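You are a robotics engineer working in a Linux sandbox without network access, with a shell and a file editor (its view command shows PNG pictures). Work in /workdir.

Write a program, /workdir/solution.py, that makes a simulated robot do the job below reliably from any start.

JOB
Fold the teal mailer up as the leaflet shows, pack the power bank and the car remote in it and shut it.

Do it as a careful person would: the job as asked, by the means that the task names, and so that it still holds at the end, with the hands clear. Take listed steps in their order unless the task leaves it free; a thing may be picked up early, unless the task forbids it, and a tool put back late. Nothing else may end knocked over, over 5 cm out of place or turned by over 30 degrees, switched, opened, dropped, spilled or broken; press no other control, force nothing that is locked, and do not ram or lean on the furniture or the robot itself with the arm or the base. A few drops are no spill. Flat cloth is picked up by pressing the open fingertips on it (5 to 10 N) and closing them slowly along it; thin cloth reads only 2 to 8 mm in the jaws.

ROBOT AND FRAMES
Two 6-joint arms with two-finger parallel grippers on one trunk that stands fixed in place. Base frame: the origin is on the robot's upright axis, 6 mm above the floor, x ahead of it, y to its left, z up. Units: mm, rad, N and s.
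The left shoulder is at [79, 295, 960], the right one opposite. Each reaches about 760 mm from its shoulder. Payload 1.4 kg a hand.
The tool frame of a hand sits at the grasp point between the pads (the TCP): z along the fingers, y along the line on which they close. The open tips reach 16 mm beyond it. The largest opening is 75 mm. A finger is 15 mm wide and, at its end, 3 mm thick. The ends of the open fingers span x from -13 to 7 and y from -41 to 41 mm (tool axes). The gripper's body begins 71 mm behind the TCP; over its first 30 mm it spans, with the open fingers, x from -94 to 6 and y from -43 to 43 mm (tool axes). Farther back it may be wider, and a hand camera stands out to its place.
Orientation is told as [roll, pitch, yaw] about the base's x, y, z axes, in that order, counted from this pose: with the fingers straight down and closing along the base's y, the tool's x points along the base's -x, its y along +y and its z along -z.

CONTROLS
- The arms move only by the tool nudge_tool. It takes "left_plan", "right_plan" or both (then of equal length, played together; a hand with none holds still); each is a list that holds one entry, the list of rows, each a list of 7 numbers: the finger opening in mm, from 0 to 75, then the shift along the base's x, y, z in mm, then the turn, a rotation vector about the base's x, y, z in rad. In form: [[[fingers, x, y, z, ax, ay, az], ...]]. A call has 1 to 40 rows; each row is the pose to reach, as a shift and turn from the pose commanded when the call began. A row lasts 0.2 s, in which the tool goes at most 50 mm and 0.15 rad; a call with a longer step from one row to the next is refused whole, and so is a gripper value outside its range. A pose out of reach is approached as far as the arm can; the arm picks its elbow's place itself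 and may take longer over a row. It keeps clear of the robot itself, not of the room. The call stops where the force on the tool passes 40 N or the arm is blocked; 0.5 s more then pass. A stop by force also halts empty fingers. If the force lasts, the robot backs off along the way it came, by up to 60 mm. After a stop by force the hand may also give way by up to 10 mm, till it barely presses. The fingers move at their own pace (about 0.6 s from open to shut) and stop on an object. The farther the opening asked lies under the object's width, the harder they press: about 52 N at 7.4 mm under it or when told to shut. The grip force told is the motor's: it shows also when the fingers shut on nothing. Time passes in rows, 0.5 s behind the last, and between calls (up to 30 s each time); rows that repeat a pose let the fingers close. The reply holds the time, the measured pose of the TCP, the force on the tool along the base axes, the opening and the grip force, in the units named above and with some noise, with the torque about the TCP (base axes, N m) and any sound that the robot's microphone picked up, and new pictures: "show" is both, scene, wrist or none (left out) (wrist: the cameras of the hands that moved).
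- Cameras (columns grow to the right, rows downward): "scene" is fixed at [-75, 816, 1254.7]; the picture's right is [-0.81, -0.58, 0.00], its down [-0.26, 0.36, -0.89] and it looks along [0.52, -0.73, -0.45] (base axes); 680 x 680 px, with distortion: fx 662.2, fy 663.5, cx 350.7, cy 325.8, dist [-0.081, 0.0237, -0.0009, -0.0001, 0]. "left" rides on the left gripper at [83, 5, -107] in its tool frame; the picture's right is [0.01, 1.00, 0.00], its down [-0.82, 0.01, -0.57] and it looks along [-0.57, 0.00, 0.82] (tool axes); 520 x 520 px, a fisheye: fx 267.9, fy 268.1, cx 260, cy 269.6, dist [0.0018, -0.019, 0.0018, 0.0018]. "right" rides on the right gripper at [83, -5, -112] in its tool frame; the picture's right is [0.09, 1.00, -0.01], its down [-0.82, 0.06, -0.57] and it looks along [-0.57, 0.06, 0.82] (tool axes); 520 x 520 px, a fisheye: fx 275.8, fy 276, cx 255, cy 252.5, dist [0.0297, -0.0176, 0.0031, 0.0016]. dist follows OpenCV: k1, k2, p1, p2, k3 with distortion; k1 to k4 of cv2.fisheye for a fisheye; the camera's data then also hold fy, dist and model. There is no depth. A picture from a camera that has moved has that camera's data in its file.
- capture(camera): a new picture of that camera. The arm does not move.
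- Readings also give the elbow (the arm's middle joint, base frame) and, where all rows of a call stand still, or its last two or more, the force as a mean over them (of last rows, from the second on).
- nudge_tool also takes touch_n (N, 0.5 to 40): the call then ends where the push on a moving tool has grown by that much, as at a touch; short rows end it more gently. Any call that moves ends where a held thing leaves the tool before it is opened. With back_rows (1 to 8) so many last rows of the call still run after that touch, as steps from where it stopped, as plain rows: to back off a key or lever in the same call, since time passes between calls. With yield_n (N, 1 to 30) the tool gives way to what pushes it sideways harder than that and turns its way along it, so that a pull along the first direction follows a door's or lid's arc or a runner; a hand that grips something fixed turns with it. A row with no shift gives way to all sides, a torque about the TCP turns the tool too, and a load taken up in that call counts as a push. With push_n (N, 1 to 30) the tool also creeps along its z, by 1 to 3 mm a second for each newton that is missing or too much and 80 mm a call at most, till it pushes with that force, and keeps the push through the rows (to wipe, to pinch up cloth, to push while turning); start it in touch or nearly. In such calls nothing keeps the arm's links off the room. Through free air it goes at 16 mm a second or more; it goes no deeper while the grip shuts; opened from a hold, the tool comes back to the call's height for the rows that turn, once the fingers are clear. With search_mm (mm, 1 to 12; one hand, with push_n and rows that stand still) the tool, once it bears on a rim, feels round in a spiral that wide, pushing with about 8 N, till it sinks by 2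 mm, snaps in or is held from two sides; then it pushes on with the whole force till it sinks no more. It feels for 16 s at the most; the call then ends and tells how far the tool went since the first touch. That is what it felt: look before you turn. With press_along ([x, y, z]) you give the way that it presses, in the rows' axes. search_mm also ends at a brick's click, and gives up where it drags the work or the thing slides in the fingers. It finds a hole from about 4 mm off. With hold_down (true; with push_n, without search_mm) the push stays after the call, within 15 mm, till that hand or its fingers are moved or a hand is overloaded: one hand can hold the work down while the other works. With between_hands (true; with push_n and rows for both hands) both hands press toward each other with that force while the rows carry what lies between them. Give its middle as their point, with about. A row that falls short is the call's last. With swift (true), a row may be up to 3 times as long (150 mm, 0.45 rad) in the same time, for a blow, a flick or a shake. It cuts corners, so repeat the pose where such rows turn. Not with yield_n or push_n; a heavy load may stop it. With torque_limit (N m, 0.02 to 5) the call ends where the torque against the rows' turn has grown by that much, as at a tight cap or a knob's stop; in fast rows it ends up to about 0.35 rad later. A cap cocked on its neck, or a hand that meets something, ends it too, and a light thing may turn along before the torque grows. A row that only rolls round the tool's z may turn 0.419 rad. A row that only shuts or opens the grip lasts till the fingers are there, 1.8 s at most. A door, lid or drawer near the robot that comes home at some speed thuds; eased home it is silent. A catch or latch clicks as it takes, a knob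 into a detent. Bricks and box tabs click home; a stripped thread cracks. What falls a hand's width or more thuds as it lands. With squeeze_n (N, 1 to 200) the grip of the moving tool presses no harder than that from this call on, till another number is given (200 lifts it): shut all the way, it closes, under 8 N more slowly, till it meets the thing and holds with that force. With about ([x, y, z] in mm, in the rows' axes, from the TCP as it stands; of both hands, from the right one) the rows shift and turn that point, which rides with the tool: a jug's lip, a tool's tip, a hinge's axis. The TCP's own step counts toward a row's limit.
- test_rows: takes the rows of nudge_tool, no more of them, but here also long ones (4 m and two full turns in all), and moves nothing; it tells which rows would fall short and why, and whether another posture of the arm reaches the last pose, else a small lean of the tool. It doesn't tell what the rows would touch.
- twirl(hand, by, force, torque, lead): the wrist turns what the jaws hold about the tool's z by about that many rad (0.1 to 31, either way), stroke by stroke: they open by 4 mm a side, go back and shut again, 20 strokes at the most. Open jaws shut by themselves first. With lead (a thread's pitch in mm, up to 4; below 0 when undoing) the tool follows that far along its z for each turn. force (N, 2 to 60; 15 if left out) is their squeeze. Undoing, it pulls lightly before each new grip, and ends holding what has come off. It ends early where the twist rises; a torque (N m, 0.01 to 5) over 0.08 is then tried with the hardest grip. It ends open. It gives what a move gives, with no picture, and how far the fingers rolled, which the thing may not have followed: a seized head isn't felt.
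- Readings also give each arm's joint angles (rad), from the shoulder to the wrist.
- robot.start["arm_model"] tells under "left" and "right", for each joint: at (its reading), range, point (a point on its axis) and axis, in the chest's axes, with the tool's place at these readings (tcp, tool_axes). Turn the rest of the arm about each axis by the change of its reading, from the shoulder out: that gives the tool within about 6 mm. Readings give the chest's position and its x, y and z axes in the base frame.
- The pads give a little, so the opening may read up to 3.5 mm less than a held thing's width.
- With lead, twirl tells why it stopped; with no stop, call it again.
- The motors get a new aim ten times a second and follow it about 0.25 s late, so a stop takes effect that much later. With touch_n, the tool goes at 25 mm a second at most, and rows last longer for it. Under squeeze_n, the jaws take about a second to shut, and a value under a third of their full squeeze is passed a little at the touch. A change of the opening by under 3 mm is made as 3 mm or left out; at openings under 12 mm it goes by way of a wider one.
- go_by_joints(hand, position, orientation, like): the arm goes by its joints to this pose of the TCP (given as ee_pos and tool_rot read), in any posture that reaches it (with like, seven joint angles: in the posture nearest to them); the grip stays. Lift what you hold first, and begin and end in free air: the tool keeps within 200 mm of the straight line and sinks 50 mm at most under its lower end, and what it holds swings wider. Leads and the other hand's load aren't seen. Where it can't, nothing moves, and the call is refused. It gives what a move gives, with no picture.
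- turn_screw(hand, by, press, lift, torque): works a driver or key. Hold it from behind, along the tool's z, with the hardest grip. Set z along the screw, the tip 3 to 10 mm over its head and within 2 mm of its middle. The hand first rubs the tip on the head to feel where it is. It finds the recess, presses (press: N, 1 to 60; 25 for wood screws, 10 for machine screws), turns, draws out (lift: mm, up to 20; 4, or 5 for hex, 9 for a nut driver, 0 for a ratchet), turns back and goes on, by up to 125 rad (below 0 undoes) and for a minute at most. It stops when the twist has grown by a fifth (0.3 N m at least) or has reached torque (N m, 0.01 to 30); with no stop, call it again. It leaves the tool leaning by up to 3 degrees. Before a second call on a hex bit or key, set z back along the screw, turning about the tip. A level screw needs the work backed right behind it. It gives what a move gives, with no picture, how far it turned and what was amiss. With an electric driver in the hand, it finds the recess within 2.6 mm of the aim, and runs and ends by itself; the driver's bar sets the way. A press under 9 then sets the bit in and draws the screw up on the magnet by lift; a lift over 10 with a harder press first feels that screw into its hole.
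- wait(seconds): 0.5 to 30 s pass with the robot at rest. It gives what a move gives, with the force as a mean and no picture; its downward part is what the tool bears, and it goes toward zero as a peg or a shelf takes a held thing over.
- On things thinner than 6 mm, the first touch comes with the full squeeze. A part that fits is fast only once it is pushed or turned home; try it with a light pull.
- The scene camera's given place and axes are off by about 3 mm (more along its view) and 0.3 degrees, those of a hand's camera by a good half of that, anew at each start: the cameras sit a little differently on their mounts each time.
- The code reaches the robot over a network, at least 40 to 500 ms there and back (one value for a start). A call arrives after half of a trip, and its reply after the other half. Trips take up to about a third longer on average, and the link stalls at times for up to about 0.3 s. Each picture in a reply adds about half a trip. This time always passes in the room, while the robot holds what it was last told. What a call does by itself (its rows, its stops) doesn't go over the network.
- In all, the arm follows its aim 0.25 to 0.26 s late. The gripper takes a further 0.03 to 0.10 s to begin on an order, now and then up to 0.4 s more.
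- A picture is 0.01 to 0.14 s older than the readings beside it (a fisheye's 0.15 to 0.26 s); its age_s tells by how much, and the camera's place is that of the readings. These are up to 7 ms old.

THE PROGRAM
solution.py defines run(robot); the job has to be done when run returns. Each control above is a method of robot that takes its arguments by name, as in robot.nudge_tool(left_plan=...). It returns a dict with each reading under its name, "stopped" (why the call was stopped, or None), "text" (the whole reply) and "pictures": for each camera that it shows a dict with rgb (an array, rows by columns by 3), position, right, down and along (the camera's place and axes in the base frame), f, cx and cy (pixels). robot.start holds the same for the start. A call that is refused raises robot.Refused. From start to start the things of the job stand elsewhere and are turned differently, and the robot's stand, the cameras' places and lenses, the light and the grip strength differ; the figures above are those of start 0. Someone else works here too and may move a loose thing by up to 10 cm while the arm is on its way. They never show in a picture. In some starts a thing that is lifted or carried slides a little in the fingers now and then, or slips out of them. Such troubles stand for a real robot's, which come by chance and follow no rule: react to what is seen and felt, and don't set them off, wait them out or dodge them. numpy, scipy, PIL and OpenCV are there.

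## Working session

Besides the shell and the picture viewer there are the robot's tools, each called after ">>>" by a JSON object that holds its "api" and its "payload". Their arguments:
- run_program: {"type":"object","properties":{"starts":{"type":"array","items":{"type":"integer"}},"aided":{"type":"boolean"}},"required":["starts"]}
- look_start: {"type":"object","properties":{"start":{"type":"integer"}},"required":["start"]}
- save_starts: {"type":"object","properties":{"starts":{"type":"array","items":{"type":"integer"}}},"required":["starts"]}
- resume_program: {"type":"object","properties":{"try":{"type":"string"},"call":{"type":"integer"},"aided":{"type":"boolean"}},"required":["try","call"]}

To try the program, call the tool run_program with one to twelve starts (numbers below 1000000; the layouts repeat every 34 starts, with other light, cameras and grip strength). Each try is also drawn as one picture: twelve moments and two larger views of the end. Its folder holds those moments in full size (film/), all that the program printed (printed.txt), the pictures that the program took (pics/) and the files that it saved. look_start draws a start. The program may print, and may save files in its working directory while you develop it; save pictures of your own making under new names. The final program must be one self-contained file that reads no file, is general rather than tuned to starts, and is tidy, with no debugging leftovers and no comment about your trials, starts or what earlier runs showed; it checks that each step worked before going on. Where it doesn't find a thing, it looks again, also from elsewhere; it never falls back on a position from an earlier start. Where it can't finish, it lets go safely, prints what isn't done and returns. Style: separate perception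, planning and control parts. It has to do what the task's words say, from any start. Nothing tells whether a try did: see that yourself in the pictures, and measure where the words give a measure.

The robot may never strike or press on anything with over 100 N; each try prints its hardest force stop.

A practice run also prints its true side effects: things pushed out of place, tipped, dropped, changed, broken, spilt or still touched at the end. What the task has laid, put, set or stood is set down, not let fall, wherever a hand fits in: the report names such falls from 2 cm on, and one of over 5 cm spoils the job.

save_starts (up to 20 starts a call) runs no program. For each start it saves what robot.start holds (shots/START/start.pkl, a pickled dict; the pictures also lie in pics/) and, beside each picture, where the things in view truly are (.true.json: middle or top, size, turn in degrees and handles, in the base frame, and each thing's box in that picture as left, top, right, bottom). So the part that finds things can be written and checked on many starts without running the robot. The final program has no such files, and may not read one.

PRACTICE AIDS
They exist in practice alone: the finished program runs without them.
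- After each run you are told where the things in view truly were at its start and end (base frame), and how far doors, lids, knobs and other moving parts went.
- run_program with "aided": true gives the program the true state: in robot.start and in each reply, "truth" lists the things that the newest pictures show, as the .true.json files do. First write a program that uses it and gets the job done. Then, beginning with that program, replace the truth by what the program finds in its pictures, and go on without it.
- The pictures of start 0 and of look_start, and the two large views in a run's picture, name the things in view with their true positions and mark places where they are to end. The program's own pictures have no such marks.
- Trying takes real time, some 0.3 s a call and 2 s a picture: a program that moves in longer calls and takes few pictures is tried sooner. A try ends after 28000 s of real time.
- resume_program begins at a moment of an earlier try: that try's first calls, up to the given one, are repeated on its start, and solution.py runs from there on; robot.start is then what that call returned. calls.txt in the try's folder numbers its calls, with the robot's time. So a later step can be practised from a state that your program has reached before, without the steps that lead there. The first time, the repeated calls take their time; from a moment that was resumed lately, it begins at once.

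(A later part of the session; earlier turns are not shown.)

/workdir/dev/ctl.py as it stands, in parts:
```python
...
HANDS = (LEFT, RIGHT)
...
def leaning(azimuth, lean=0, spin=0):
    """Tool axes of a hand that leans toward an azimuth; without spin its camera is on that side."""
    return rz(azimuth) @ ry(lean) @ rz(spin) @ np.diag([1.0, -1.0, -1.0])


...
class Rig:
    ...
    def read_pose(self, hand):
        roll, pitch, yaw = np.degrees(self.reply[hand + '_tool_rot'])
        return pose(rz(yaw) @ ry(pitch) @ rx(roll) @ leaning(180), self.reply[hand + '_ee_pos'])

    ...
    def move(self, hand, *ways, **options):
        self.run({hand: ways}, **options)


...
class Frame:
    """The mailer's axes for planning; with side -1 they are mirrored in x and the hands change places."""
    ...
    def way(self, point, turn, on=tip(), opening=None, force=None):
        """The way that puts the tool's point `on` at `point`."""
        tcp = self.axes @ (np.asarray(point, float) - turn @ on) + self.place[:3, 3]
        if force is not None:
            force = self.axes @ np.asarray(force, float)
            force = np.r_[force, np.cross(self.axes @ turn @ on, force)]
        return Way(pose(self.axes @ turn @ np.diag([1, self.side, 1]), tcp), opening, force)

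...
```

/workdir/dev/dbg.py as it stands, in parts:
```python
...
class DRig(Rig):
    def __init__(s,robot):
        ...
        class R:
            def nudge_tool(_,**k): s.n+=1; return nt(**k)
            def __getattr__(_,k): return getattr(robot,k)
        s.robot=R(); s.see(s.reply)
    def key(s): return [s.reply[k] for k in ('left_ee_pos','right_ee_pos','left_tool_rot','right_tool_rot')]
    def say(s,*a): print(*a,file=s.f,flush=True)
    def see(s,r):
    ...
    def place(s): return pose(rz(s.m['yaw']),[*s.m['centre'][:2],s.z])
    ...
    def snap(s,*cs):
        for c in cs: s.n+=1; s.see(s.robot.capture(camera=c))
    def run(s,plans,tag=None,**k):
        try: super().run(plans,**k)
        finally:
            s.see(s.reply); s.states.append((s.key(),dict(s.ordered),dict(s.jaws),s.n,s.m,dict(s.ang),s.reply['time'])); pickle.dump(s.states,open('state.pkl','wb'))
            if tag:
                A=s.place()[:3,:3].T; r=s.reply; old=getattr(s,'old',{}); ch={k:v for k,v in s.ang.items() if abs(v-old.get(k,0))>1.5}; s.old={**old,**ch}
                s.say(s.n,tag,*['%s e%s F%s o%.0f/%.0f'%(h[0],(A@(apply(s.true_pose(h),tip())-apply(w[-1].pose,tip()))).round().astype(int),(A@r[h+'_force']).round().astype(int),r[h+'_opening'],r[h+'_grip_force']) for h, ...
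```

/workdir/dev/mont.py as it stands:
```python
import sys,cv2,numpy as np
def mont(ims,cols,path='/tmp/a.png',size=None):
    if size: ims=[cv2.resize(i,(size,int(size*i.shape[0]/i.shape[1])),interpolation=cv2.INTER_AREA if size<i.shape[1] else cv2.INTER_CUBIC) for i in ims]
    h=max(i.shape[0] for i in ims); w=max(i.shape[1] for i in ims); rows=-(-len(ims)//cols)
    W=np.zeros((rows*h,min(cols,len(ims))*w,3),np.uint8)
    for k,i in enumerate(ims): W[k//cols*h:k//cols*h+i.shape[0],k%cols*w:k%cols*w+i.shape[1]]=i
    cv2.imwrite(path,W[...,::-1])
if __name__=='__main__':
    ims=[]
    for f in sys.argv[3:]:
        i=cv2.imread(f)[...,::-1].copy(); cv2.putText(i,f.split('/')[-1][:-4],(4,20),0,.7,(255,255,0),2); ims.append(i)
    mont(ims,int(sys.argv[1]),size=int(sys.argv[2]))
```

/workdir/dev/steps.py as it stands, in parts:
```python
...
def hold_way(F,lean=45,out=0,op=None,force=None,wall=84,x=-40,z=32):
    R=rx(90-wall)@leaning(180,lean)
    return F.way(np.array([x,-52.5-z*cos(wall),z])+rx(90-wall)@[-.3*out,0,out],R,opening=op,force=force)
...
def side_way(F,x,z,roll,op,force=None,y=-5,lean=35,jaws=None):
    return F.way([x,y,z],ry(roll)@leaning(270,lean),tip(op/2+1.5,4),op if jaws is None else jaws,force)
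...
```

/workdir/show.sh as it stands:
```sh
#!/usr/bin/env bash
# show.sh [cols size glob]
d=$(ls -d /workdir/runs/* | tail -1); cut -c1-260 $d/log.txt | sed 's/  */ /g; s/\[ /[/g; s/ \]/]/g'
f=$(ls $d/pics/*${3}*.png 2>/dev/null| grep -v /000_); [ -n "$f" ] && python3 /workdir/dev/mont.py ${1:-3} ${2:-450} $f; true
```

>>> {"api": "resume_program", "payload": {"try": "040_start27", "call": 110, "aided": true}}

```text
start 27: the program ran to its end; ended at 260 s after 10 calls; force stops 0; side effects: post box front is still touched; post box left inner is still touched; picture: runs/042_start27/film.png
truly, at the start (base frame, mm): teal mailer middle [452.0, -17.0, 734.0], turned -91.0 degrees; power bank middle [521.0, 287.0, 740.0], turned -98.0 degrees; teal mailer inside top [456.0, -17.0, 735.0], turned -91.0 degrees; car remote middle [495.0, -349.0, 741.0], turned -1.0 degrees; teal mailer left front ear middle [373.0, 91.0, 734.0], turned to -0.0 degrees (shut 90.0, open 0.0); teal mailer front wall middle [371.0, -17.0, 734.0], turned to 0.0 degrees (shut 90.0, open 0.0); teal mailer left outer wall middle [453.0, 100.0, 734.0], turned to -0.0 degrees (shut 90.0, open 0.0); teal mailer left wall top middle [454.0, 132.0, 734.0], turned to 0.0 degrees (shut 90.0, open 0.0); teal mailer right front ear middle [371.0, -124.0, 734.0], turned to -0.0 degrees (shut 90.0, open 0.0); teal mailer left inner wall middle [454.0, 164.0, 734.0], turned to 0.0 degrees (shut 90.0, open 0.0); teal mailer right outer wall middle [451.0, -135.0, 734.0], turned to -0.0 degrees (shut 90.0, open 0.0); teal mailer right wall top middle [451.0, -167.0, 734.0], turned to 0.0 degrees (shut 90.0, open 0.0); teal mailer right inner wall middle [450.0, -199.0,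 734.0], turned to 0.0 degrees (shut 90.0, open 0.0); teal mailer left back ear middle [533.0, 90.0, 734.0], turned to 0.0 degrees (shut 90.0, open 0.0); teal mailer back wall middle [534.0, -18.0, 734.0], turned to -0.0 degrees (shut 90.0, open 0.0); teal mailer right back ear middle [531.0, -126.0, 734.0], turned to 0.0 degrees (shut 90.0, open 0.0)
truly, at the end (base frame, mm): teal mailer middle [421.0, 3.0, 734.0], turned -89.0 degrees; power bank middle [521.0, 287.0, 740.0], turned -98.0 degrees; car remote middle [495.0, -349.0, 741.0], turned -1.0 degrees; teal mailer left outer wall middle [419.0, 91.0, 763.0], turned to 88.9 degrees (shut 90.0, open 0.0); teal mailer left inner wall middle [419.0, 78.0, 768.0], turned to 100.1 degrees (shut 90.0, open 0.0); teal mailer left front ear middle [389.0, 87.0, 762.0], turned to 89.4 degrees (shut 90.0, open 0.0); teal mailer left wall top middle [419.0, 89.0, 793.0], turned to 63.7 degrees (shut 90.0, open 0.0); teal mailer left back ear middle [453.0, 88.0, 764.0], turned to 89.2 degrees (shut 90.0, open 0.0); teal mailer right front ear middle [393.0, -84.0, 762.0], turned to 85.9 degrees (shut 90.0, open 0.0); teal mailer front wall middle [368.0, 2.0, 762.0], turned to 89.5 degrees (shut 90.0, open 0.0); teal mailer right back ear middle [456.0, -85.0, 764.0], turned to 82.6 degrees (shut 90.0, open 0.0); teal mailer right outer wall middle [423.0, -115.0, 734.0], turned to 0.7 degrees (shut 90.0, open 0.0); teal mailer back wall middle [477.0, 4.0, 763.0], turned to 81.6 degrees (shut 90.0, open 0.0); teal mailer left lid wing middle [487.0, 102.0, 842.0], turned to -1.2 degrees (shut 90.0, open 0.0); teal mailer right wall top middle [424.0, -147.0, 735.0], turned to 0.1 degrees (shut 90.0, open 0.0); teal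 mailer lid middle [489.0, 4.0, 842.0], turned to 0.2 degrees (shut 90.0, open 0.0)
truly, parts that move: teal mailer left front ear turns from 90 (shut) to 0 (open) degrees: -0 at the start, -0 to 90 on the way, 89.4 at the end; teal mailer front wall turns from 90 (shut) to 0 (open) degrees: 0 at the start, 0 to 89.7 on the way, 89.5 at the end; teal mailer left outer wall turns from 90 (shut) to 0 (open) degrees: -0 at the start, -0 to 90.4 on the way, 88.9 at the end; teal mailer left wall top turns from 90 (shut) to 0 (open) degrees: 0 at the start, 0 to 71.4 on the way, 63.7 at the end; teal mailer right front ear turns from 90 (shut) to 0 (open) degrees: -0 at the start, -0 to 85.9 on the way, 85.9 at the end; teal mailer left inner wall turns from 90 (shut) to 0 (open) degrees: 0 at the start, 0 to 111.5 on the way, 100.1 at the end; teal mailer right outer wall turns from 90 (shut) to 0 (open) degrees: -0 at the start, -0 to 0.8 on the way, 0.7 at the end; teal mailer right wall top turns from 90 (shut) to 0 (open) degrees: 0 at the start, 0 to 0.1 on the way, 0.1 at the end
```

```bash
cd /workdir; bash show.sh 3 450
```

```text
111 high l e[0 -1 -1] F[1 1 0] o22/1 |421 3 734 y-89 t0| rbe=83 rfe=86 bw=80 tf=18 lbe=89 fw=89 low=89 lwt=66 lfe=89 liw=93
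112 pinch l e[-2 -1 0] F[0 0 0] o9/23 |420 3 734 y-89 t0| lwt=69 liw=111
113 push6 l e[-1 -3 -1] F[-1 -2 11] o9/23 |420 3 734 y-89 t0|
114 push12 l e[-1 -4 0] F[0 -2 17] o9/23 |420 3 734 y-89 t0|
115 push17 l e[-3 -4 0] F[-1 -5 23] o9/22 |420 3 734 y-89 t0| low=90
116 push20 l e[-5 -6 -2] F[-2 -6 27] o9/24 |420 3 734 y-89 t0|
117 push22 l e[-5 -7 -2] F[0 -5 26] o9/24 |421 2 734 y-89 t0|
119 open l e[-1 2 0] F[0 0 1] o30/0 |421 3 734 y-89 t0| lwt=64 liw=100
```

```bash
cd /workdir; cat > solution.py <<'EOF'
import sys; sys.path.insert(0,'/workdir/dev')
from dbg import *
from steps import *
def run(robot):
  g=DRig(robot); L,R=HANDS
  try:
    F=Frame(g.place(),-1); h=L
    S=lambda *a,**k:side_way(F,*a,**k)
    g.move(R,hold_way(F,45,0,25,wall=89),dwell=2); g.move(R,hold_way(F,45,70),tag='off')
    g.move(R,F.way([-30,-15,90],leaning(185,35),opening=75),F.way([-5,-10,40],leaning(185,35),opening=60),dwell=2,tag='look'); g.snap(R)
    g.move(h,S(68,34,0,22),speed=8,tag='high',dwell=2); g.snap(R)
  except Halted as e: g.say('HALT',e); g.snap(R)
EOF
python dev/mock.py 42:112
```

```text
mock ok, 6 s [] ['3 look r e[0 0 0] F[', '5 high l e[0 0 0] F[']
```

>>> {"api": "resume_program", "payload": {"try": "042_start27", "call": 112, "aided": true}}

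```text
start 27: the program ran to its end; ended at 256 s after 6 calls; force stops 0; side effects: post box left side is still touched; post box left inner is still touched; picture: runs/043_start27/film.png
truly, at the start (base frame, mm): teal mailer middle [452.0, -17.0, 734.0], turned -91.0 degrees; power bank middle [521.0, 287.0, 740.0], turned -98.0 degrees; teal mailer inside top [456.0, -17.0, 735.0], turned -91.0 degrees; car remote middle [495.0, -349.0, 741.0], turned -1.0 degrees; teal mailer left front ear middle [373.0, 91.0, 734.0], turned to -0.0 degrees (shut 90.0, open 0.0); teal mailer front wall middle [371.0, -17.0, 734.0], turned to 0.0 degrees (shut 90.0, open 0.0); teal mailer left outer wall middle [453.0, 100.0, 734.0], turned to -0.0 degrees (shut 90.0, open 0.0); teal mailer left wall top middle [454.0, 132.0, 734.0], turned to 0.0 degrees (shut 90.0, open 0.0); teal mailer right front ear middle [371.0, -124.0, 734.0], turned to -0.0 degrees (shut 90.0, open 0.0); teal mailer left inner wall middle [454.0, 164.0, 734.0], turned to 0.0 degrees (shut 90.0, open 0.0); teal mailer right outer wall middle [451.0, -135.0, 734.0], turned to -0.0 degrees (shut 90.0, open 0.0); teal mailer right wall top middle [451.0, -167.0, 734.0], turned to 0.0 degrees (shut 90.0, open 0.0); teal mailer right inner wall middle [450.0, -199.0, 734.0], turned to 0.0 degrees (shut 90.0, open 0.0); teal mailer left back ear middle [533.0, 90.0, 734.0], turned to 0.0 degrees (shut 90.0, open 0.0); teal mailer back wall middle [534.0, -18.0, 734.0], turned to -0.0 degrees (shut 90.0, open 0.0); teal mailer right back ear middle [531.0, -126.0, 734.0], turned to 0.0 degrees (shut 90.0, open 0.0)
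truly, at the end (base frame, mm): teal mailer middle [420.0, 5.0, 734.0], turned -89.0 degrees; power bank middle [521.0, 287.0, 740.0], turned -98.0 degrees; teal mailer inside top [424.0, 5.0, 735.0], turned -89.0 degrees; car remote middle [495.0, -349.0, 741.0], turned -1.0 degrees; teal mailer left wall top middle [419.0, 91.0, 794.0], turned to 59.5 degrees (shut 90.0, open 0.0); teal mailer left inner wall middle [419.0, 77.0, 769.0], turned to 97.7 degrees (shut 90.0, open 0.0); teal mailer left outer wall middle [419.0, 94.0, 763.0], turned to 88.5 degrees (shut 90.0, open 0.0); teal mailer left front ear middle [388.0, 89.0, 763.0], turned to 89.3 degrees (shut 90.0, open 0.0); teal mailer left back ear middle [453.0, 90.0, 765.0], turned to 89.1 degrees (shut 90.0, open 0.0); teal mailer front wall middle [366.0, 4.0, 762.0], turned to 87.0 degrees (shut 90.0, open 0.0); teal mailer right front ear middle [390.0, -82.0, 763.0], turned to 85.9 degrees (shut 90.0, open 0.0); teal mailer back wall middle [477.0, 5.0, 763.0], turned to 81.3 degrees (shut 90.0, open 0.0); teal mailer right back ear middle [455.0, -83.0, 765.0], turned to 82.6 degrees (shut 90.0, open 0.0); teal mailer lid middle [489.0, 6.0, 842.0], turned to 0.2 degrees (shut 90.0, open 0.0); teal mailer left lid wing middle [488.0, 104.0, 842.0], turned to -1.2 degrees (shut 90.0, open 0.0); teal mailer right outer wall middle [422.0, -113.0, 734.0], turned to 0.5 degrees (shut 90.0, open 0.0)
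truly, parts that move: teal mailer left front ear turns from 90 (shut) to 0 (open) degrees: -0 at the start, -0 to 89.6 on the way, 89.3 at the end; teal mailer front wall turns from 90 (shut) to 0 (open) degrees: 0 at the start, 0 to 89.7 on the way, 87 at the end; teal mailer left outer wall turns from 90 (shut) to 0 (open) degrees: -0 at the start, -0 to 90.1 on the way, 88.5 at the end; teal mailer left wall top turns from 90 (shut) to 0 (open) degrees: 0 at the start, 0 to 71.4 on the way, 59.5 at the end; teal mailer right front ear turns from 90 (shut) to 0 (open) degrees: -0 at the start, -0 to 85.9 on the way, 85.9 at the end; teal mailer left inner wall turns from 90 (shut) to 0 (open) degrees: 0 at the start, 0 to 111.7 on the way, 97.7 at the end; teal mailer right outer wall turns from 90 (shut) to 0 (open) degrees: -0 at the start, -0 to 0.8 on the way, 0.5 at the end; teal mailer right wall top turns from 90 (shut) to 0 (open) degrees: 0 at the start, 0 to 0.1 on the way, 0.1 at the end
```

```bash
cd /workdir; bash show.sh 2 780
```

```text
114 off r e[1 -1 -2] F[-1 0 -2] o24/0 |420 3 734 y-89 t0| rbe=83 rfe=86 bw=81 tf=18 lbe=90 fw=90 low=90 lwt=68 lfe=90 liw=112
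115 look r e[2 -2 -3] F[1 0 0] o60/0 |420 3 734 y-89 t0|
117 high l e[0 0 0] F[0 0 1] o22/0 |420 5 734 y-89 t0| fw=87 lwt=60 liw=98
```

View /tmp/a.png

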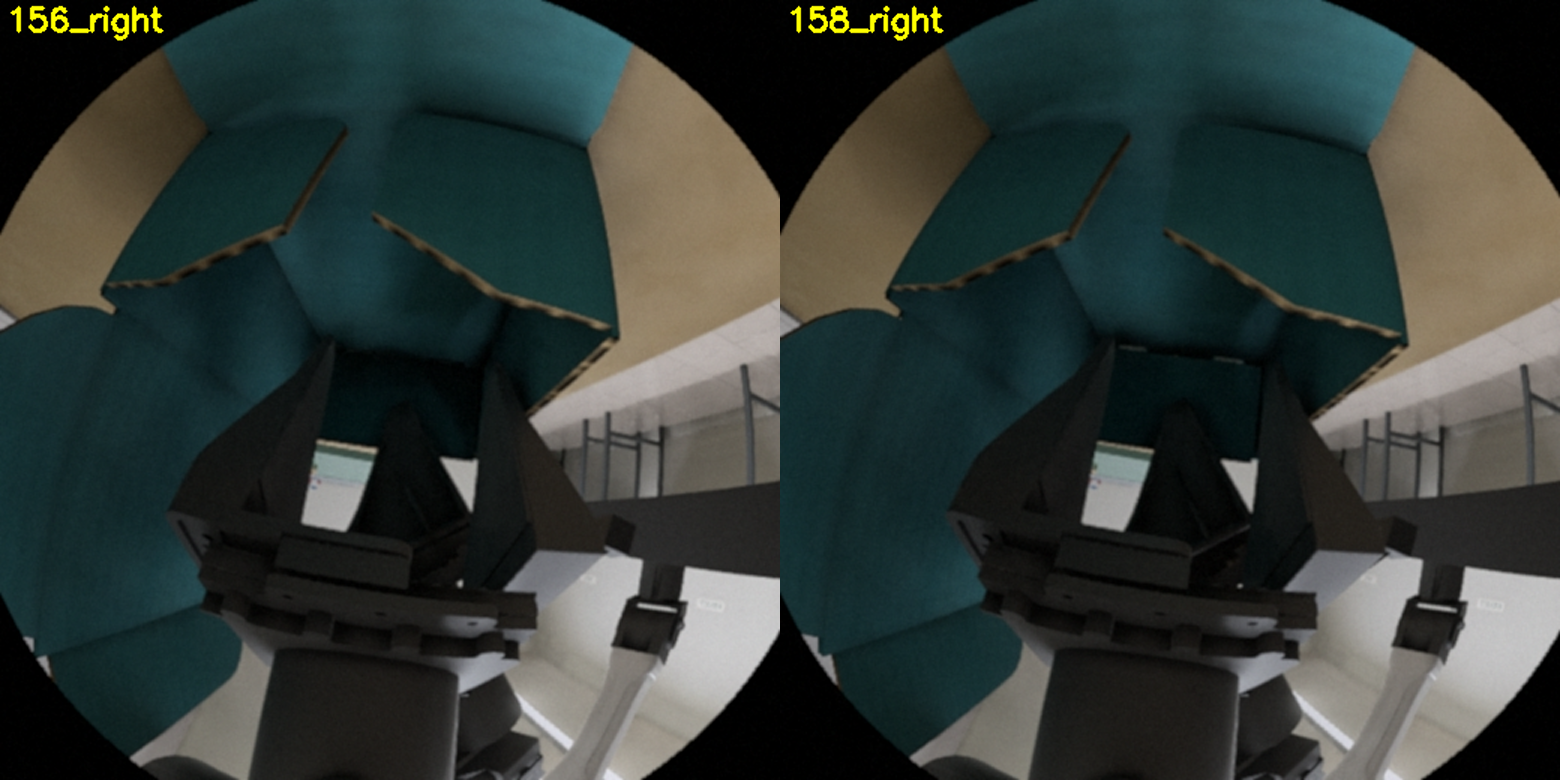

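```bash
cd /workdir; cat > solution.py <<'EOF'
import sys; sys.path.insert(0,'/workdir/dev')
from dbg import *
from steps import *
def run(robot):
  g=DRig(robot); L,R=HANDS; g.ordered[R]=g.read_pose(R)
  try:
    F=Frame(g.place(),-1); h=L
    S=lambda *a,**k:side_way(F,*a,**k)
    g.move(R,hold_way(F,45,0,25,wall=89),dwell=2); g.move(R,hold_way(F,45,70),tag='off')
    g.move(h,S(70,26,-12,26),speed=8,tag='rolled',dwell=2)
    for x,z,op in ((74,22,22),(77,18,19),(80,14,16),(82,10,13)): g.move(h,S(x,z,-12,op),speed=5,tag='op%d'%op,dwell=2)
    g.move(h,S(68,20,-5,34),tag='open',dwell=3)
  except Halted as e: g.say('HALT',e)
EOF
python dev/mock.py 40:110
```

```text
mock ok, 11 s [] ['7 op13 l e[0 0 0] F[', '8 open l e[0 0 0] F[']
```

>>> {"api": "resume_program", "payload": {"try": "040_start27", "call": 110, "aided": true}}

```text
start 27: the program ran to its end; ended at 258 s after 8 calls; force stops 0; side effects: post box left side is still touched; post box left inner is still touched; picture: runs/044_start27/film.png
truly, at the start (base frame, mm): teal mailer middle [452.0, -17.0, 734.0], turned -91.0 degrees; power bank middle [521.0, 287.0, 740.0], turned -98.0 degrees; teal mailer inside top [456.0, -17.0, 735.0], turned -91.0 degrees; car remote middle [495.0, -349.0, 741.0], turned -1.0 degrees; teal mailer left front ear middle [373.0, 91.0, 734.0], turned to -0.0 degrees (shut 90.0, open 0.0); teal mailer front wall middle [371.0, -17.0, 734.0], turned to 0.0 degrees (shut 90.0, open 0.0); teal mailer left outer wall middle [453.0, 100.0, 734.0], turned to -0.0 degrees (shut 90.0, open 0.0); teal mailer left wall top middle [454.0, 132.0, 734.0], turned to 0.0 degrees (shut 90.0, open 0.0); teal mailer right front ear middle [371.0, -124.0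, 734.0], turned to -0.0 degrees (shut 90.0, open 0.0); teal mailer left inner wall middle [454.0, 164.0, 734.0], turned to 0.0 degrees (shut 90.0, open 0.0); teal mailer right outer wall middle [451.0, -135.0, 734.0], turned to -0.0 degrees (shut 90.0, open 0.0); teal mailer right wall top middle [451.0, -167.0, 734.0], turned to 0.0 degrees (shut 90.0, open 0.0); teal mailer right inner wall middle [450.0, -199.0, 734.0], turned to 0.0 degrees (shut 90.0, open 0.0); teal mailer left back ear middle [533.0, 90.0, 734.0], turned to 0.0 degrees (shut 90.0, open 0.0); teal mailer back wall middle [534.0, -18.0, 734.0], turned to -0.0 degrees (shut 90.0, open 0.0); teal mailer right back ear middle [531.0, -126.0, 734.0], turned to 0.0 degrees (shut 90.0, open 0.0)
truly, at the end (base frame, mm): teal mailer middle [420.0, 11.0, 735.0], turned -91.0 degrees; power bank middle [521.0, 287.0, 740.0], turned -98.0 degrees; teal mailer inside top [424.0, 11.0, 736.0], turned -91.0 degrees; car remote middle [495.0, -349.0, 741.0], turned -1.0 degrees; teal mailer left inner wall middle [421.0, 83.0, 771.0], turned to 97.9 degrees (shut 90.0, open 0.0); teal mailer left outer wall middle [421.0, 100.0, 765.0], turned to 88.9 degrees (shut 90.0, open 0.0); teal mailer left front ear middle [390.0, 96.0, 765.0], turned to 89.3 degrees (shut 90.0, open 0.0); teal mailer left wall top middle [421.0, 97.0, 795.0], turned to 59.0 degrees (shut 90.0, open 0.0); teal mailer left back ear middle [455.0, 96.0, 766.0], turned to 89.2 degrees (shut 90.0, open 0.0); teal mailer front wall middle [366.0, 12.0, 763.0], turned to 85.7 degrees (shut 90.0, open 0.0); teal mailer right front ear middle [387.0, -75.0, 763.0], turned to 85.7 degrees (shut 90.0, open 0.0); teal mailer back wall middle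 [477.0, 10.0, 764.0], turned to 81.1 degrees (shut 90.0, open 0.0); teal mailer left lid wing middle [491.0, 107.0, 844.0], turned to -1.2 degrees (shut 90.0, open 0.0); teal mailer right back ear middle [453.0, -77.0, 765.0], turned to 82.5 degrees (shut 90.0, open 0.0); teal mailer right lid wing middle [488.0, -89.0, 842.0], turned to 0.1 degrees (shut 90.0, open 0.0); teal mailer right outer wall middle [419.0, -106.0, 734.0], turned to 0.8 degrees (shut 90.0, open 0.0)
truly, parts that move: teal mailer left front ear turns from 90 (shut) to 0 (open) degrees: -0 at the start, -0 to 90 on the way, 89.3 at the end; teal mailer front wall turns from 90 (shut) to 0 (open) degrees: 0 at the start, 0 to 89.4 on the way, 85.7 at the end; teal mailer left outer wall turns from 90 (shut) to 0 (open) degrees: -0 at the start, -0 to 90.4 on the way, 88.9 at the end; teal mailer left wall top turns from 90 (shut) to 0 (open) degrees: 0 at the start, 0 to 71.4 on the way, 59 at the end; teal mailer right front ear turns from 90 (shut) to 0 (open) degrees: -0 at the start, -0 to 85.9 on the way, 85.7 at the end; teal mailer left inner wall turns from 90 (shut) to 0 (open) degrees: 0 at the start, 0 to 112.6 on the way, 97.9 at the end; teal mailer right outer wall turns from 90 (shut) to 0 (open) degrees: -0 at the start, -0 to 1.1 on the way, 0.8 at the end; teal mailer right wall top turns from 90 (shut) to 0 (open) degrees: 0 at the start, 0 to 0.1 on the way, 0.1 at the end
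```

```bash
cd /workdir; bash show.sh 2 780
```

```text
112 off r e[-2 0 -1] F[-1 1 -2] o24/0 |422 2 734 y-89 t0| rbe=83 rfe=86 bw=80 tf=18 lbe=89 fw=87 low=89 lwt=71 lfe=89 liw=93
113 rolled l e[1 0 0] F[0 -1 1] o26/1 |421 3 736 y-90 t1| liw=95
114 op22 l e[1 -1 0] F[0 -1 3] o20/1 |420 1 734 y-90 t0| lwt=68 liw=105
115 op19 l e[0 1 0] F[-1 -1 3] o19/2 |420 1 734 y-90 t0| liw=109
116 op16 l e[2 2 4] F[0 -4 8] o16/6 |421 0 734 y-90 t0| liw=113
117 op13 l e[4 5 7] F[-1 -4 15] o15/17 |424 -2 734 y-90 t0|
118 open l e[0 -1 -1] F[0 0 0] o32/1 |420 11 735 y-91 t1| lwt=59 liw=98
```

```bash
cd /workdir; cat > solution.py <<'EOF'
import sys; sys.path.insert(0,'/workdir/dev')
from dbg import *
from steps import *
def run(robot):
  g=DRig(robot); L,R=HANDS; g.ordered[R]=g.read_pose(R)
  try:
    F=Frame(g.place(),-1); h=L; G=Frame(g.place())
    S=lambda *a,**k:side_way(F,*a,**k); W=lambda x,y,psi,z:G.way([x,y,z],leaning(psi,50,-90),opening=0)
    g.move(R,hold_way(F,45,0,25,wall=89),dwell=2); g.move(R,hold_way(F,45,70),F.way([-170,-50,110],leaning(190,45)),W(170,90,-15,70),W(100,90,-15,80),tag='off')
    g.move(R,W(100,57,-10,80),speed=10,tag='upright')
    g.move(h,S(70,26,-12,26),speed=8,tag='rolled',dwell=2)
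    for x,z,op in ((74,22,22),(77,18,19),(80,14,16),(82,10,13)): g.move(h,S(x,z,-12,op),speed=5,tag='op%d'%op,dwell=2)
    g.move(h,S(68,20,-5,34),tag='open',dwell=3)
  except Halted as e: g.say('HALT',e)
EOF
python dev/mock.py 40:110
```

```text
mock ok, 17 s [] ['8 op13 l e[0 0 0] F[', '9 open l e[0 0 0] F[']
```

>>> {"api": "resume_program", "payload": {"try": "040_start27", "call": 110, "aided": true}}

```text
start 27: the program ran to its end; ended at 265 s after 10 calls; force stops 0; side effects: post box left side is still touched; post box left inner is still touched; picture: runs/045_start27/film.png
truly, at the start (base frame, mm): teal mailer middle [452.0, -17.0, 734.0], turned -91.0 degrees; power bank middle [521.0, 287.0, 740.0], turned -98.0 degrees; teal mailer inside top [456.0, -17.0, 735.0], turned -91.0 degrees; car remote middle [495.0, -349.0, 741.0], turned -1.0 degrees; teal mailer left front ear middle [373.0, 91.0, 734.0], turned to -0.0 degrees (shut 90.0, open 0.0); teal mailer front wall middle [371.0, -17.0, 734.0], turned to 0.0 degrees (shut 90.0, open 0.0); teal mailer left outer wall middle [453.0, 100.0, 734.0], turned to -0.0 degrees (shut 90.0, open 0.0); teal mailer left wall top middle [454.0, 132.0, 734.0], turned to 0.0 degrees (shut 90.0, open 0.0); teal mailer right front ear middle [371.0, -124.0, 734.0], turned to -0.0 degrees (shut 90.0, open 0.0); teal mailer left inner wall middle [454.0, 164.0, 734.0], turned to 0.0 degrees (shut 90.0, open 0.0); teal mailer right outer wall middle [451.0, -135.0, 734.0], turned to -0.0 degrees (shut 90.0, open 0.0); teal mailer right wall top middle [451.0, -167.0, 734.0], turned to 0.0 degrees (shut 90.0, open 0.0); teal mailer right inner wall middle [450.0, -199.0, 734.0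], turned to 0.0 degrees (shut 90.0, open 0.0); teal mailer left back ear middle [533.0, 90.0, 734.0], turned to 0.0 degrees (shut 90.0, open 0.0); teal mailer back wall middle [534.0, -18.0, 734.0], turned to -0.0 degrees (shut 90.0, open 0.0); teal mailer right back ear middle [531.0, -126.0, 734.0], turned to 0.0 degrees (shut 90.0, open 0.0)
truly, at the end (base frame, mm): teal mailer middle [415.0, 11.0, 735.0], turned -92.0 degrees; power bank middle [521.0, 287.0, 740.0], turned -98.0 degrees; teal mailer inside top [419.0, 11.0, 737.0], turned -92.0 degrees; car remote middle [495.0, -349.0, 741.0], turned -1.0 degrees; teal mailer left inner wall middle [417.0, 83.0, 772.0], turned to 98.9 degrees (shut 90.0, open 0.0); teal mailer left outer wall middle [418.0, 100.0, 766.0], turned to 88.1 degrees (shut 90.0, open 0.0); teal mailer left front ear middle [386.0, 97.0, 766.0], turned to 89.2 degrees (shut 90.0, open 0.0); teal mailer right lid wing middle [475.0, -90.0, 843.0], turned to 1.5 degrees (shut 90.0, open 0.0); teal mailer left wall top middle [418.0, 98.0, 796.0], turned to 57.8 degrees (shut 90.0, open 0.0); teal mailer left back ear middle [450.0, 95.0, 766.0], turned to 89.1 degrees (shut 90.0, open 0.0); teal mailer right back ear middle [445.0, -78.0, 764.0], turned to 82.5 degrees (shut 90.0, open 0.0); teal mailer front wall middle [361.0, 13.0, 764.0], turned to 85.6 degrees (shut 90.0, open 0.0); teal mailer back wall middle [471.0, 9.0, 764.0], turned to 83.9 degrees (shut 90.0, open 0.0); teal mailer left lid wing middle [482.0, 106.0, 845.0], turned to -1.2 degrees (shut 90.0, open 0.0); teal mailer right outer wall middle [412.0, -106.0, 734.0], turned to 1.0 degrees (shut 90.0, open 0.0); teal mailer right wall top middle [411.0, -138.0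, 734.0], turned to 0.1 degrees (shut 90.0, open 0.0)
truly, parts that move: teal mailer left front ear turns from 90 (shut) to 0 (open) degrees: -0 at the start, -0 to 90 on the way, 89.2 at the end; teal mailer front wall turns from 90 (shut) to 0 (open) degrees: 0 at the start, 0 to 89.4 on the way, 85.6 at the end; teal mailer left outer wall turns from 90 (shut) to 0 (open) degrees: -0 at the start, -0 to 90.4 on the way, 88.1 at the end; teal mailer left wall top turns from 90 (shut) to 0 (open) degrees: 0 at the start, 0 to 71.4 on the way, 57.8 at the end; teal mailer right front ear turns from 90 (shut) to 0 (open) degrees: -0 at the start, -0 to 85.9 on the way, 85.8 at the end; teal mailer left inner wall turns from 90 (shut) to 0 (open) degrees: 0 at the start, 0 to 112.8 on the way, 98.9 at the end; teal mailer right outer wall turns from 90 (shut) to 0 (open) degrees: -0 at the start, -0 to 1 on the way, 1 at the end; teal mailer right wall top turns from 90 (shut) to 0 (open) degrees: 0 at the start, 0 to 0.1 on the way, 0.1 at the end
```

```bash
cd /workdir; bash show.sh 2 780
```

```text
112 off r e[0 -1 -2] F[0 -4 -1] o0/42 |422 2 734 y-89 t0| rbe=83 rfe=86 bw=80 tf=18 lbe=89 fw=87 low=89 lwt=71 lfe=89 liw=93
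113 upright r e[2 1 -3] F[0 -1 -1] o0/42 |413 1 734 y-95 t0| rlw=3
114 rolled l e[0 -1 -1] F[-2 -1 0] o26/1 |413 3 735 y-95 t1| liw=97
115 op22 l e[-1 0 0] F[1 0 1] o20/1 |413 1 734 y-94 t0| bw=82 lwt=69 liw=106
116 op19 l e[0 1 0] F[1 0 2] o17/1 |414 0 734 y-94 t0| liw=110
118 op16 l e[6 4 3] F[0 -1 5] o15/7 |419 -4 734 y-91 t0| l=4 rlw=8 lwt=67 liw=113
119 op13 l e[6 3 6] F[0 -4 15] o14/14 |419 -4 734 y-91 t0|
120 open l e[0 -2 -1] F[1 1 0] o34/1 |415 11 735 y-92 t1| l=1 bw=84 rlw=2 lwt=58 liw=99
```

```bash
cd /workdir; python - <<'EOF'
s=open('dev/dbg.py').read()
s=s.replace("def nudge_tool(_,**k): s.n+=1; return nt(**k)","""def nudge_tool(_,**k):
                s.n+=1; r=nt(**k)
                for l in r.get('text','').splitlines():
                    if l.strip() and not re.match(r'(left|right)(_| joints allow)|time|chest|truth',l): s.say('   >',s.n,l[:150])
                return r""")
s=s.replace(""",*[f'{k}:{v}' for k,v in r.items() if k!='text' and ('sound' in k or 'heard' in k or 'click' in str(v)[:200])])""",")")
open('dev/dbg.py','w').write(s)
EOF
cat > solution.py <<'EOF'
import sys; sys.path.insert(0,'/workdir/dev')
from dbg import *
from steps import *
def run(robot):
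  g=DRig(robot); L,R=HANDS
  try:
    F=Frame(g.place(),-1); h=L; G=Frame(g.place())
    S=lambda *a,**k:side_way(F,*a,**k)
    for w in ((86,76,35,10,[-5,0,-1]),(78,70,35,20,[-6,0,-4]),(73,64,35,28,[-4,0,-8]),(72,59,35,30,[-2,0,-11]),(72,56,35,30,[0,0,-13]),(66,50,28,32,[1,0,-8]),(64,38,15,30,[1,0,-5]),(68,28,0,24,[0,0,-3]),(74,22,-8,20,None),(79,16,-8,15,None),(82,12,-8,11,None)):
        g.move(h,S(*w),speed=6,tag=str(w[:2]),dwell=1)
    g.move(h,S(68,20,-5,34),tag='open',dwell=3)
  except Halted as e: g.say('HALT',e)
EOF
python dev/mock.py 40:103
```

```text
mock ok, 18 s [] ['11 (82, 12) l e[0 0 ', '12 open l e[0 0 0] F']
```

>>> {"api": "resume_program", "payload": {"try": "040_start27", "call": 103, "aided": true}}

```text
start 27: the program ran to its end; ended at 258 s after 13 calls; force stops 0; side effects: post box front is still touched; post box left inner is still touched; picture: runs/046_start27/film.png
truly, at the start (base frame, mm): teal mailer middle [452.0, -17.0, 734.0], turned -91.0 degrees; power bank middle [521.0, 287.0, 740.0], turned -98.0 degrees; teal mailer inside top [456.0, -17.0, 735.0], turned -91.0 degrees; car remote middle [495.0, -349.0, 741.0], turned -1.0 degrees; teal mailer left front ear middle [373.0, 91.0, 734.0], turned to -0.0 degrees (shut 90.0, open 0.0); teal mailer front wall middle [371.0, -17.0, 734.0], turned to 0.0 degrees (shut 90.0, open 0.0); teal mailer left outer wall middle [453.0, 100.0, 734.0], turned to -0.0 degrees (shut 90.0, open 0.0); teal mailer left wall top middle [454.0, 132.0, 734.0], turned to 0.0 degrees (shut 90.0, open 0.0); teal mailer right front ear middle [371.0, -124.0, 734.0], turned to -0.0 degrees (shut 90.0, open 0.0); teal mailer left inner wall middle [454.0, 164.0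, 734.0], turned to 0.0 degrees (shut 90.0, open 0.0); teal mailer right outer wall middle [451.0, -135.0, 734.0], turned to -0.0 degrees (shut 90.0, open 0.0); teal mailer right wall top middle [451.0, -167.0, 734.0], turned to 0.0 degrees (shut 90.0, open 0.0); teal mailer right inner wall middle [450.0, -199.0, 734.0], turned to 0.0 degrees (shut 90.0, open 0.0); teal mailer left back ear middle [533.0, 90.0, 734.0], turned to 0.0 degrees (shut 90.0, open 0.0); teal mailer back wall middle [534.0, -18.0, 734.0], turned to -0.0 degrees (shut 90.0, open 0.0); teal mailer right back ear middle [531.0, -126.0, 734.0], turned to 0.0 degrees (shut 90.0, open 0.0)
truly, at the end (base frame, mm): teal mailer middle [422.0, 1.0, 734.0], turned -90.0 degrees; power bank middle [521.0, 287.0, 740.0], turned -98.0 degrees; car remote middle [495.0, -349.0, 741.0], turned -1.0 degrees; teal mailer left inner wall middle [422.0, 75.0, 768.0], turned to 94.8 degrees (shut 90.0, open 0.0); teal mailer left outer wall middle [422.0, 90.0, 763.0], turned to 88.6 degrees (shut 90.0, open 0.0); teal mailer left front ear middle [392.0, 86.0, 762.0], turned to 89.4 degrees (shut 90.0, open 0.0); teal mailer left wall top middle [422.0, 88.0, 793.0], turned to 66.2 degrees (shut 90.0, open 0.0); teal mailer left back ear middle [455.0, 87.0, 764.0], turned to 89.2 degrees (shut 90.0, open 0.0); teal mailer right front ear middle [393.0, -85.0, 762.0], turned to 85.9 degrees (shut 90.0, open 0.0); teal mailer front wall middle [369.0, 1.0, 762.0], turned to 89.5 degrees (shut 90.0, open 0.0); teal mailer right back ear middle [457.0, -86.0, 764.0], turned to 82.6 degrees (shut 90.0, open 0.0); teal mailer right outer wall middle [423.0, -116.0, 734.0], turned to 0.8 degrees (shut 90.0,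 open 0.0); teal mailer back wall middle [479.0, 2.0, 763.0], turned to 81.7 degrees (shut 90.0, open 0.0); teal mailer left lid wing middle [490.0, 100.0, 842.0], turned to -1.2 degrees (shut 90.0, open 0.0); teal mailer right wall top middle [423.0, -148.0, 735.0], turned to 0.1 degrees (shut 90.0, open 0.0); teal mailer lid middle [490.0, 2.0, 842.0], turned to 0.6 degrees (shut 90.0, open 0.0)
truly, parts that move: teal mailer left front ear turns from 90 (shut) to 0 (open) degrees: -0 at the start, -33.8 to 157.8 on the way, 89.4 at the end; teal mailer front wall turns from 90 (shut) to 0 (open) degrees: 0 at the start, 0 to 89.6 on the way, 89.5 at the end; teal mailer left outer wall turns from 90 (shut) to 0 (open) degrees: -0 at the start, -0 to 90.5 on the way, 88.6 at the end; teal mailer left wall top turns from 90 (shut) to 0 (open) degrees: 0 at the start, 0 to 81.4 on the way, 66.2 at the end; teal mailer right front ear turns from 90 (shut) to 0 (open) degrees: -0 at the start, -0 to 86 on the way, 85.9 at the end; teal mailer left inner wall turns from 90 (shut) to 0 (open) degrees: 0 at the start, 0 to 110.4 on the way, 94.8 at the end; teal mailer right outer wall turns from 90 (shut) to 0 (open) degrees: -0 at the start, -0 to 5.2 on the way, 0.8 at the end; teal mailer right wall top turns from 90 (shut) to 0 (open) degrees: 0 at the start, -0.1 to 0.1 on the way, 0.1 at the end
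```

```bash
cd /workdir; bash show.sh 2 780
```

```text
104 (86, 76) l e[6 1 4] F[-3 -1 3] o10/0 |422 1 734 y-89 t0| rbe=83 rfe=86 bw=79 tf=18 lbe=90 fw=89 low=90 lwt=15 lfe=90 liw=10
105 (78, 70) l e[6 0 6] F[-2 0 4] o20/0 |422 1 734 y-89 t0| lwt=37
106 (73, 64) l e[5 0 4] F[1 1 7] o27/2 |422 1 734 y-89 t0| lwt=57 liw=15
107 (72, 59) l e[-1 -2 -2] F[2 2 8] o31/2 |422 1 734 y-89 t0| lbe=89 low=87 lwt=81 liw=24
108 (72, 56) l e[-3 -3 -4] F[3 3 8] o31/3 |422 1 734 y-89 t0| liw=45
109 (66, 50) l e[-2 -4 -4] F[1 0 4] o30/2 |422 1 734 y-89 t0| lwt=79 liw=61
110 (64, 38) l e[-1 -4 -4] F[0 -1 2] o30/1 |422 1 734 y-89 t0| bw=81 low=88 liw=71
111 (68, 28) l e[1 -3 -2] F[3 2 1] o25/0 |422 1 734 y-89 t0| lwt=76 liw=84
112 (74, 22) l e[0 -2 1] F[-3 -2 1] o20/2 |422 1 734 y-89 t0| liw=95
 > 113 stopped in row 3 (left hand): the held thing left the tool; the commanded pose is now the measured one
114 (79, 16) l e[0 1 1] F[-2 -2 1] o14/1 |422 2 734 y-90 t0| low=90 lwt=70 liw=110
115 (82, 12) l e[1 1 4] F[-3 -4 11] o13/12 |422 1 734 y-90 t0|
116 open l e[2 2 -1] F[3 1 -1] o34/0 |422 1 734 y-90 t0| lwt=66 liw=95
```

```bash
cd /workdir; cat > solution.py <<'EOF'
import sys; sys.path.insert(0,'/workdir/dev')
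from dbg import *
from steps import *
def run(robot):
  g=DRig(robot); L,R=HANDS
  try:
    F=Frame(g.place(),-1); h=L; G=Frame(g.place())
    S=lambda *a,**k:side_way(F,*a,**k)
    g.move(h,S(72,40,15,22,lean=25),S(76,55,35,17,lean=15),S(81,62,45,13,lean=5,y=0),S(82,60,45,11,[0,0,-8],lean=5,y=0),speed=6,tag='corner')
    g.move(R,hold_way(F,45,0,25,wall=89),dwell=2); g.move(R,hold_way(F,45,70),tag='off')
    P=lambda x,z,f=None:G.way([x,-5,z],leaning(-35,40,-60),opening=0,force=f)
    g.move(R,P(0,100),P(-40,70),tag='over')
    for w in ((-42,45,[-1,0,-3]),(-52,27,[-3,0,-2]),(-66,17,[-3,0,0]),(-78,14,[-5,0,0])): g.move(R,P(*w),speed=8,tag=str(w[:2]))
    for f in (14,20,26): g.move(h,S(82,60,45,11,[-3,0,-f],lean=5,y=0),speed=6,tag='top%d'%f)
    g.snap(L,R)
    g.move(R,P(-40,25),tag='back')
  except Halted as e: g.say('HALT',e)
EOF
python dev/mock.py 46:111
```

```text
mock ok, 20 s [] ['11 top26 l e[-35  -2', '14 back r e[0 0 0] F']
```

>>> {"api": "resume_program", "payload": {"try": "046_start27", "call": 111, "aided": true}}

```text
start 27: the program ran to its end; ended at 261 s after 4 calls; force stops 1, the hardest at 44 N; side effects: post box front is still touched; post box right front ear is still touched; post box left side is still touched; post box left inner is still touched; picture: runs/047_start27/film.png
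truly, at the start (base frame, mm): teal mailer middle [452.0, -17.0, 734.0], turned -91.0 degrees; power bank middle [521.0, 287.0, 740.0], turned -98.0 degrees; teal mailer inside top [456.0, -17.0, 735.0], turned -91.0 degrees; car remote middle [495.0, -349.0, 741.0], turned -1.0 degrees; teal mailer left front ear middle [373.0, 91.0, 734.0], turned to -0.0 degrees (shut 90.0, open 0.0); teal mailer front wall middle [371.0, -17.0, 734.0], turned to 0.0 degrees (shut 90.0, open 0.0); teal mailer left outer wall middle [453.0, 100.0, 734.0], turned to -0.0 degrees (shut 90.0, open 0.0); teal mailer left wall top middle [454.0, 132.0, 734.0], turned to 0.0 degrees (shut 90.0, open 0.0); teal mailer right front ear middle [371.0, -124.0, 734.0], turned to -0.0 degrees (shut 90.0, open 0.0); teal mailer left inner wall middle [454.0, 164.0, 734.0], turned to 0.0 degrees (shut 90.0, open 0.0); teal mailer right outer wall middle [451.0, -135.0, 734.0], turned to -0.0 degrees (shut 90.0, open 0.0); teal mailer right wall top middle [451.0, -167.0, 734.0], turned to 0.0 degrees (shut 90.0, open 0.0); teal mailer right inner wall middle [450.0, -199.0, 734.0], turned to 0.0 degrees (shut 90.0, open 0.0); teal mailer left back ear middle [533.0, 90.0, 734.0], turned to 0.0 degrees (shut 90.0, open 0.0); teal mailer back wall middle [534.0, -18.0, 734.0], turned to -0.0 degrees (shut 90.0, open 0.0); teal mailer right back ear middle [531.0, -126.0, 734.0], turned to 0.0 degrees (shut 90.0, open 0.0)
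truly, at the end (base frame, mm): teal mailer middle [437.0, 48.0, 786.0], turned -122.0 degrees; power bank middle [521.0, 287.0, 740.0], turned -98.0 degrees; teal mailer inside top [440.0, 46.0, 786.0], turned -122.0 degrees; car remote middle [495.0, -349.0, 741.0], turned -1.0 degrees; teal mailer left inner wall middle [493.0, 112.0, 787.0], turned to 126.5 degrees (shut 90.0, open 0.0); teal mailer left wall top middle [510.0, 120.0, 806.0], turned to 40.6 degrees (shut 90.0, open 0.0); teal mailer left outer wall middle [495.0, 120.0, 778.0], turned to 90.4 degrees (shut 90.0, open 0.0); teal mailer left front ear middle [472.0, 135.0, 788.0], turned to 90.0 degrees (shut 90.0, open 0.0); teal mailer right front ear middle [363.0, -4.0, 868.0], turned to 0.3 degrees (shut 90.0, open 0.0); teal mailer left back ear middle [518.0, 97.0, 768.0], turned to 89.8 degrees (shut 90.0, open 0.0); teal mailer right outer wall middle [379.0, -45.0, 828.0], turned to -1.7 degrees (shut 90.0, open 0.0); teal mailer front wall middle [416.0, 82.0, 830.0], turned to 91.7 degrees (shut 90.0, open 0.0); teal mailer right back ear middle [434.0, -40.0, 831.0], turned to 82.6 degrees (shut 90.0, open 0.0); teal mailer right wall top middle [363.0, -71.0, 839.0], turned to -0.9 degrees (shut 90.0, open 0.0); teal mailer left lid wing middle [591.0, 91.0, 814.0], turned to -1.4 degrees (shut 90.0, open 0.0); teal mailer back wall middle [492.0, 16.0, 789.0], turned to 81.2 degrees (shut 90.0, open 0.0)
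truly, parts that move: teal mailer left front ear turns from 90 (shut) to 0 (open) degrees: -0 at the start, -0 to 90.3 on the way, 90 at the end; teal mailer front wall turns from 90 (shut) to 0 (open) degrees: 0 at the start, 0 to 91.7 on the way, 91.7 at the end; teal mailer left outer wall turns from 90 (shut) to 0 (open) degrees: -0 at the start, -0 to 90.5 on the way, 90.4 at the end; teal mailer left wall top turns from 90 (shut) to 0 (open) degrees: 0 at the start, -2.1 to 81.4 on the way, 40.6 at the end; teal mailer right front ear turns from 90 (shut) to 0 (open) degrees: -0 at the start, -0 to 85.9 on the way, 0.3 at the end; teal mailer left inner wall turns from 90 (shut) to 0 (open) degrees: 0 at the start, 0 to 140.6 on the way, 126.5 at the end; teal mailer right outer wall turns from 90 (shut) to 0 (open) degrees: -0 at the start, -1.7 to 0.9 on the way, -1.7 at the end; teal mailer right wall top turns from 90 (shut) to 0 (open) degrees: 0 at the start, -0.9 to 0.2 on the way, -0.9 at the end
```

```bash
cd /workdir; bash show.sh 2 600
```

```text
112 corner l e[-8 -2 -10] F[3 -3 5] o19/44 |429 12 735 y-88 t1| rbe=83 rfe=86 bw=81 tf=18 llw=-9 lbe=90 fw=85 low=90 lwt=-2 lfe=90 liw=141
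114 off r e[-2 3 0] F[-1 1 0] o25/0 |428 3 771 y-90 t25| row=-2 rfe=2 llw=-4 lwt=34 liw=128
 > 115 stops so far: 1, the hardest at 44 N
 > 115 stopped in row 16 (right hand): the force on the tool passed its limit at 44 N (the readings are from after the stop); the commanded pose is now the m
115 over r e[29 -22 55] F[5 -2 8] o12/53 |437 48 786 y-121 t32| rfe=0 llw=-1 fw=92 lwt=41
HALT stopped in row 16 (right hand): the force on the tool passed its limit at 44 N (the readings are from after the stop); the commanded pose is now the measured one
```

```bash
cd /workdir; python - <<'EOF'
import cv2,numpy as np,glob
a=cv2.imread('runs/038_start27/pics/114_right.png')
def z(a,x,y,w=50,g=1.0): return np.clip(cv2.resize(a[y-w:y+w,x-w:x+w],(500,500),interpolation=cv2.INTER_CUBIC).astype(float)*g,0,255).astype(np.uint8)
b=cv2.imread('runs/043_start27/pics/156_right.png'); c=cv2.imread('runs/043_start27/pics/158_right.png'); d=cv2.imread('runs/040_start27/pics/144_left.png'); e=cv2.imread('runs/041_start27/pics/152_left.png')
cv2.imwrite('/tmp/a.png',np.vstack([np.hstack([z(a,275,210,30,1.8),z(a,175,225,50,1.5),z(d,215,190,60,1.8)]),np.hstack([z(b,270,245,60,5),z(c,270,245,60,5),z(e,275,240,50,2.5)])]))
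EOF
```

```text
(no output)
```

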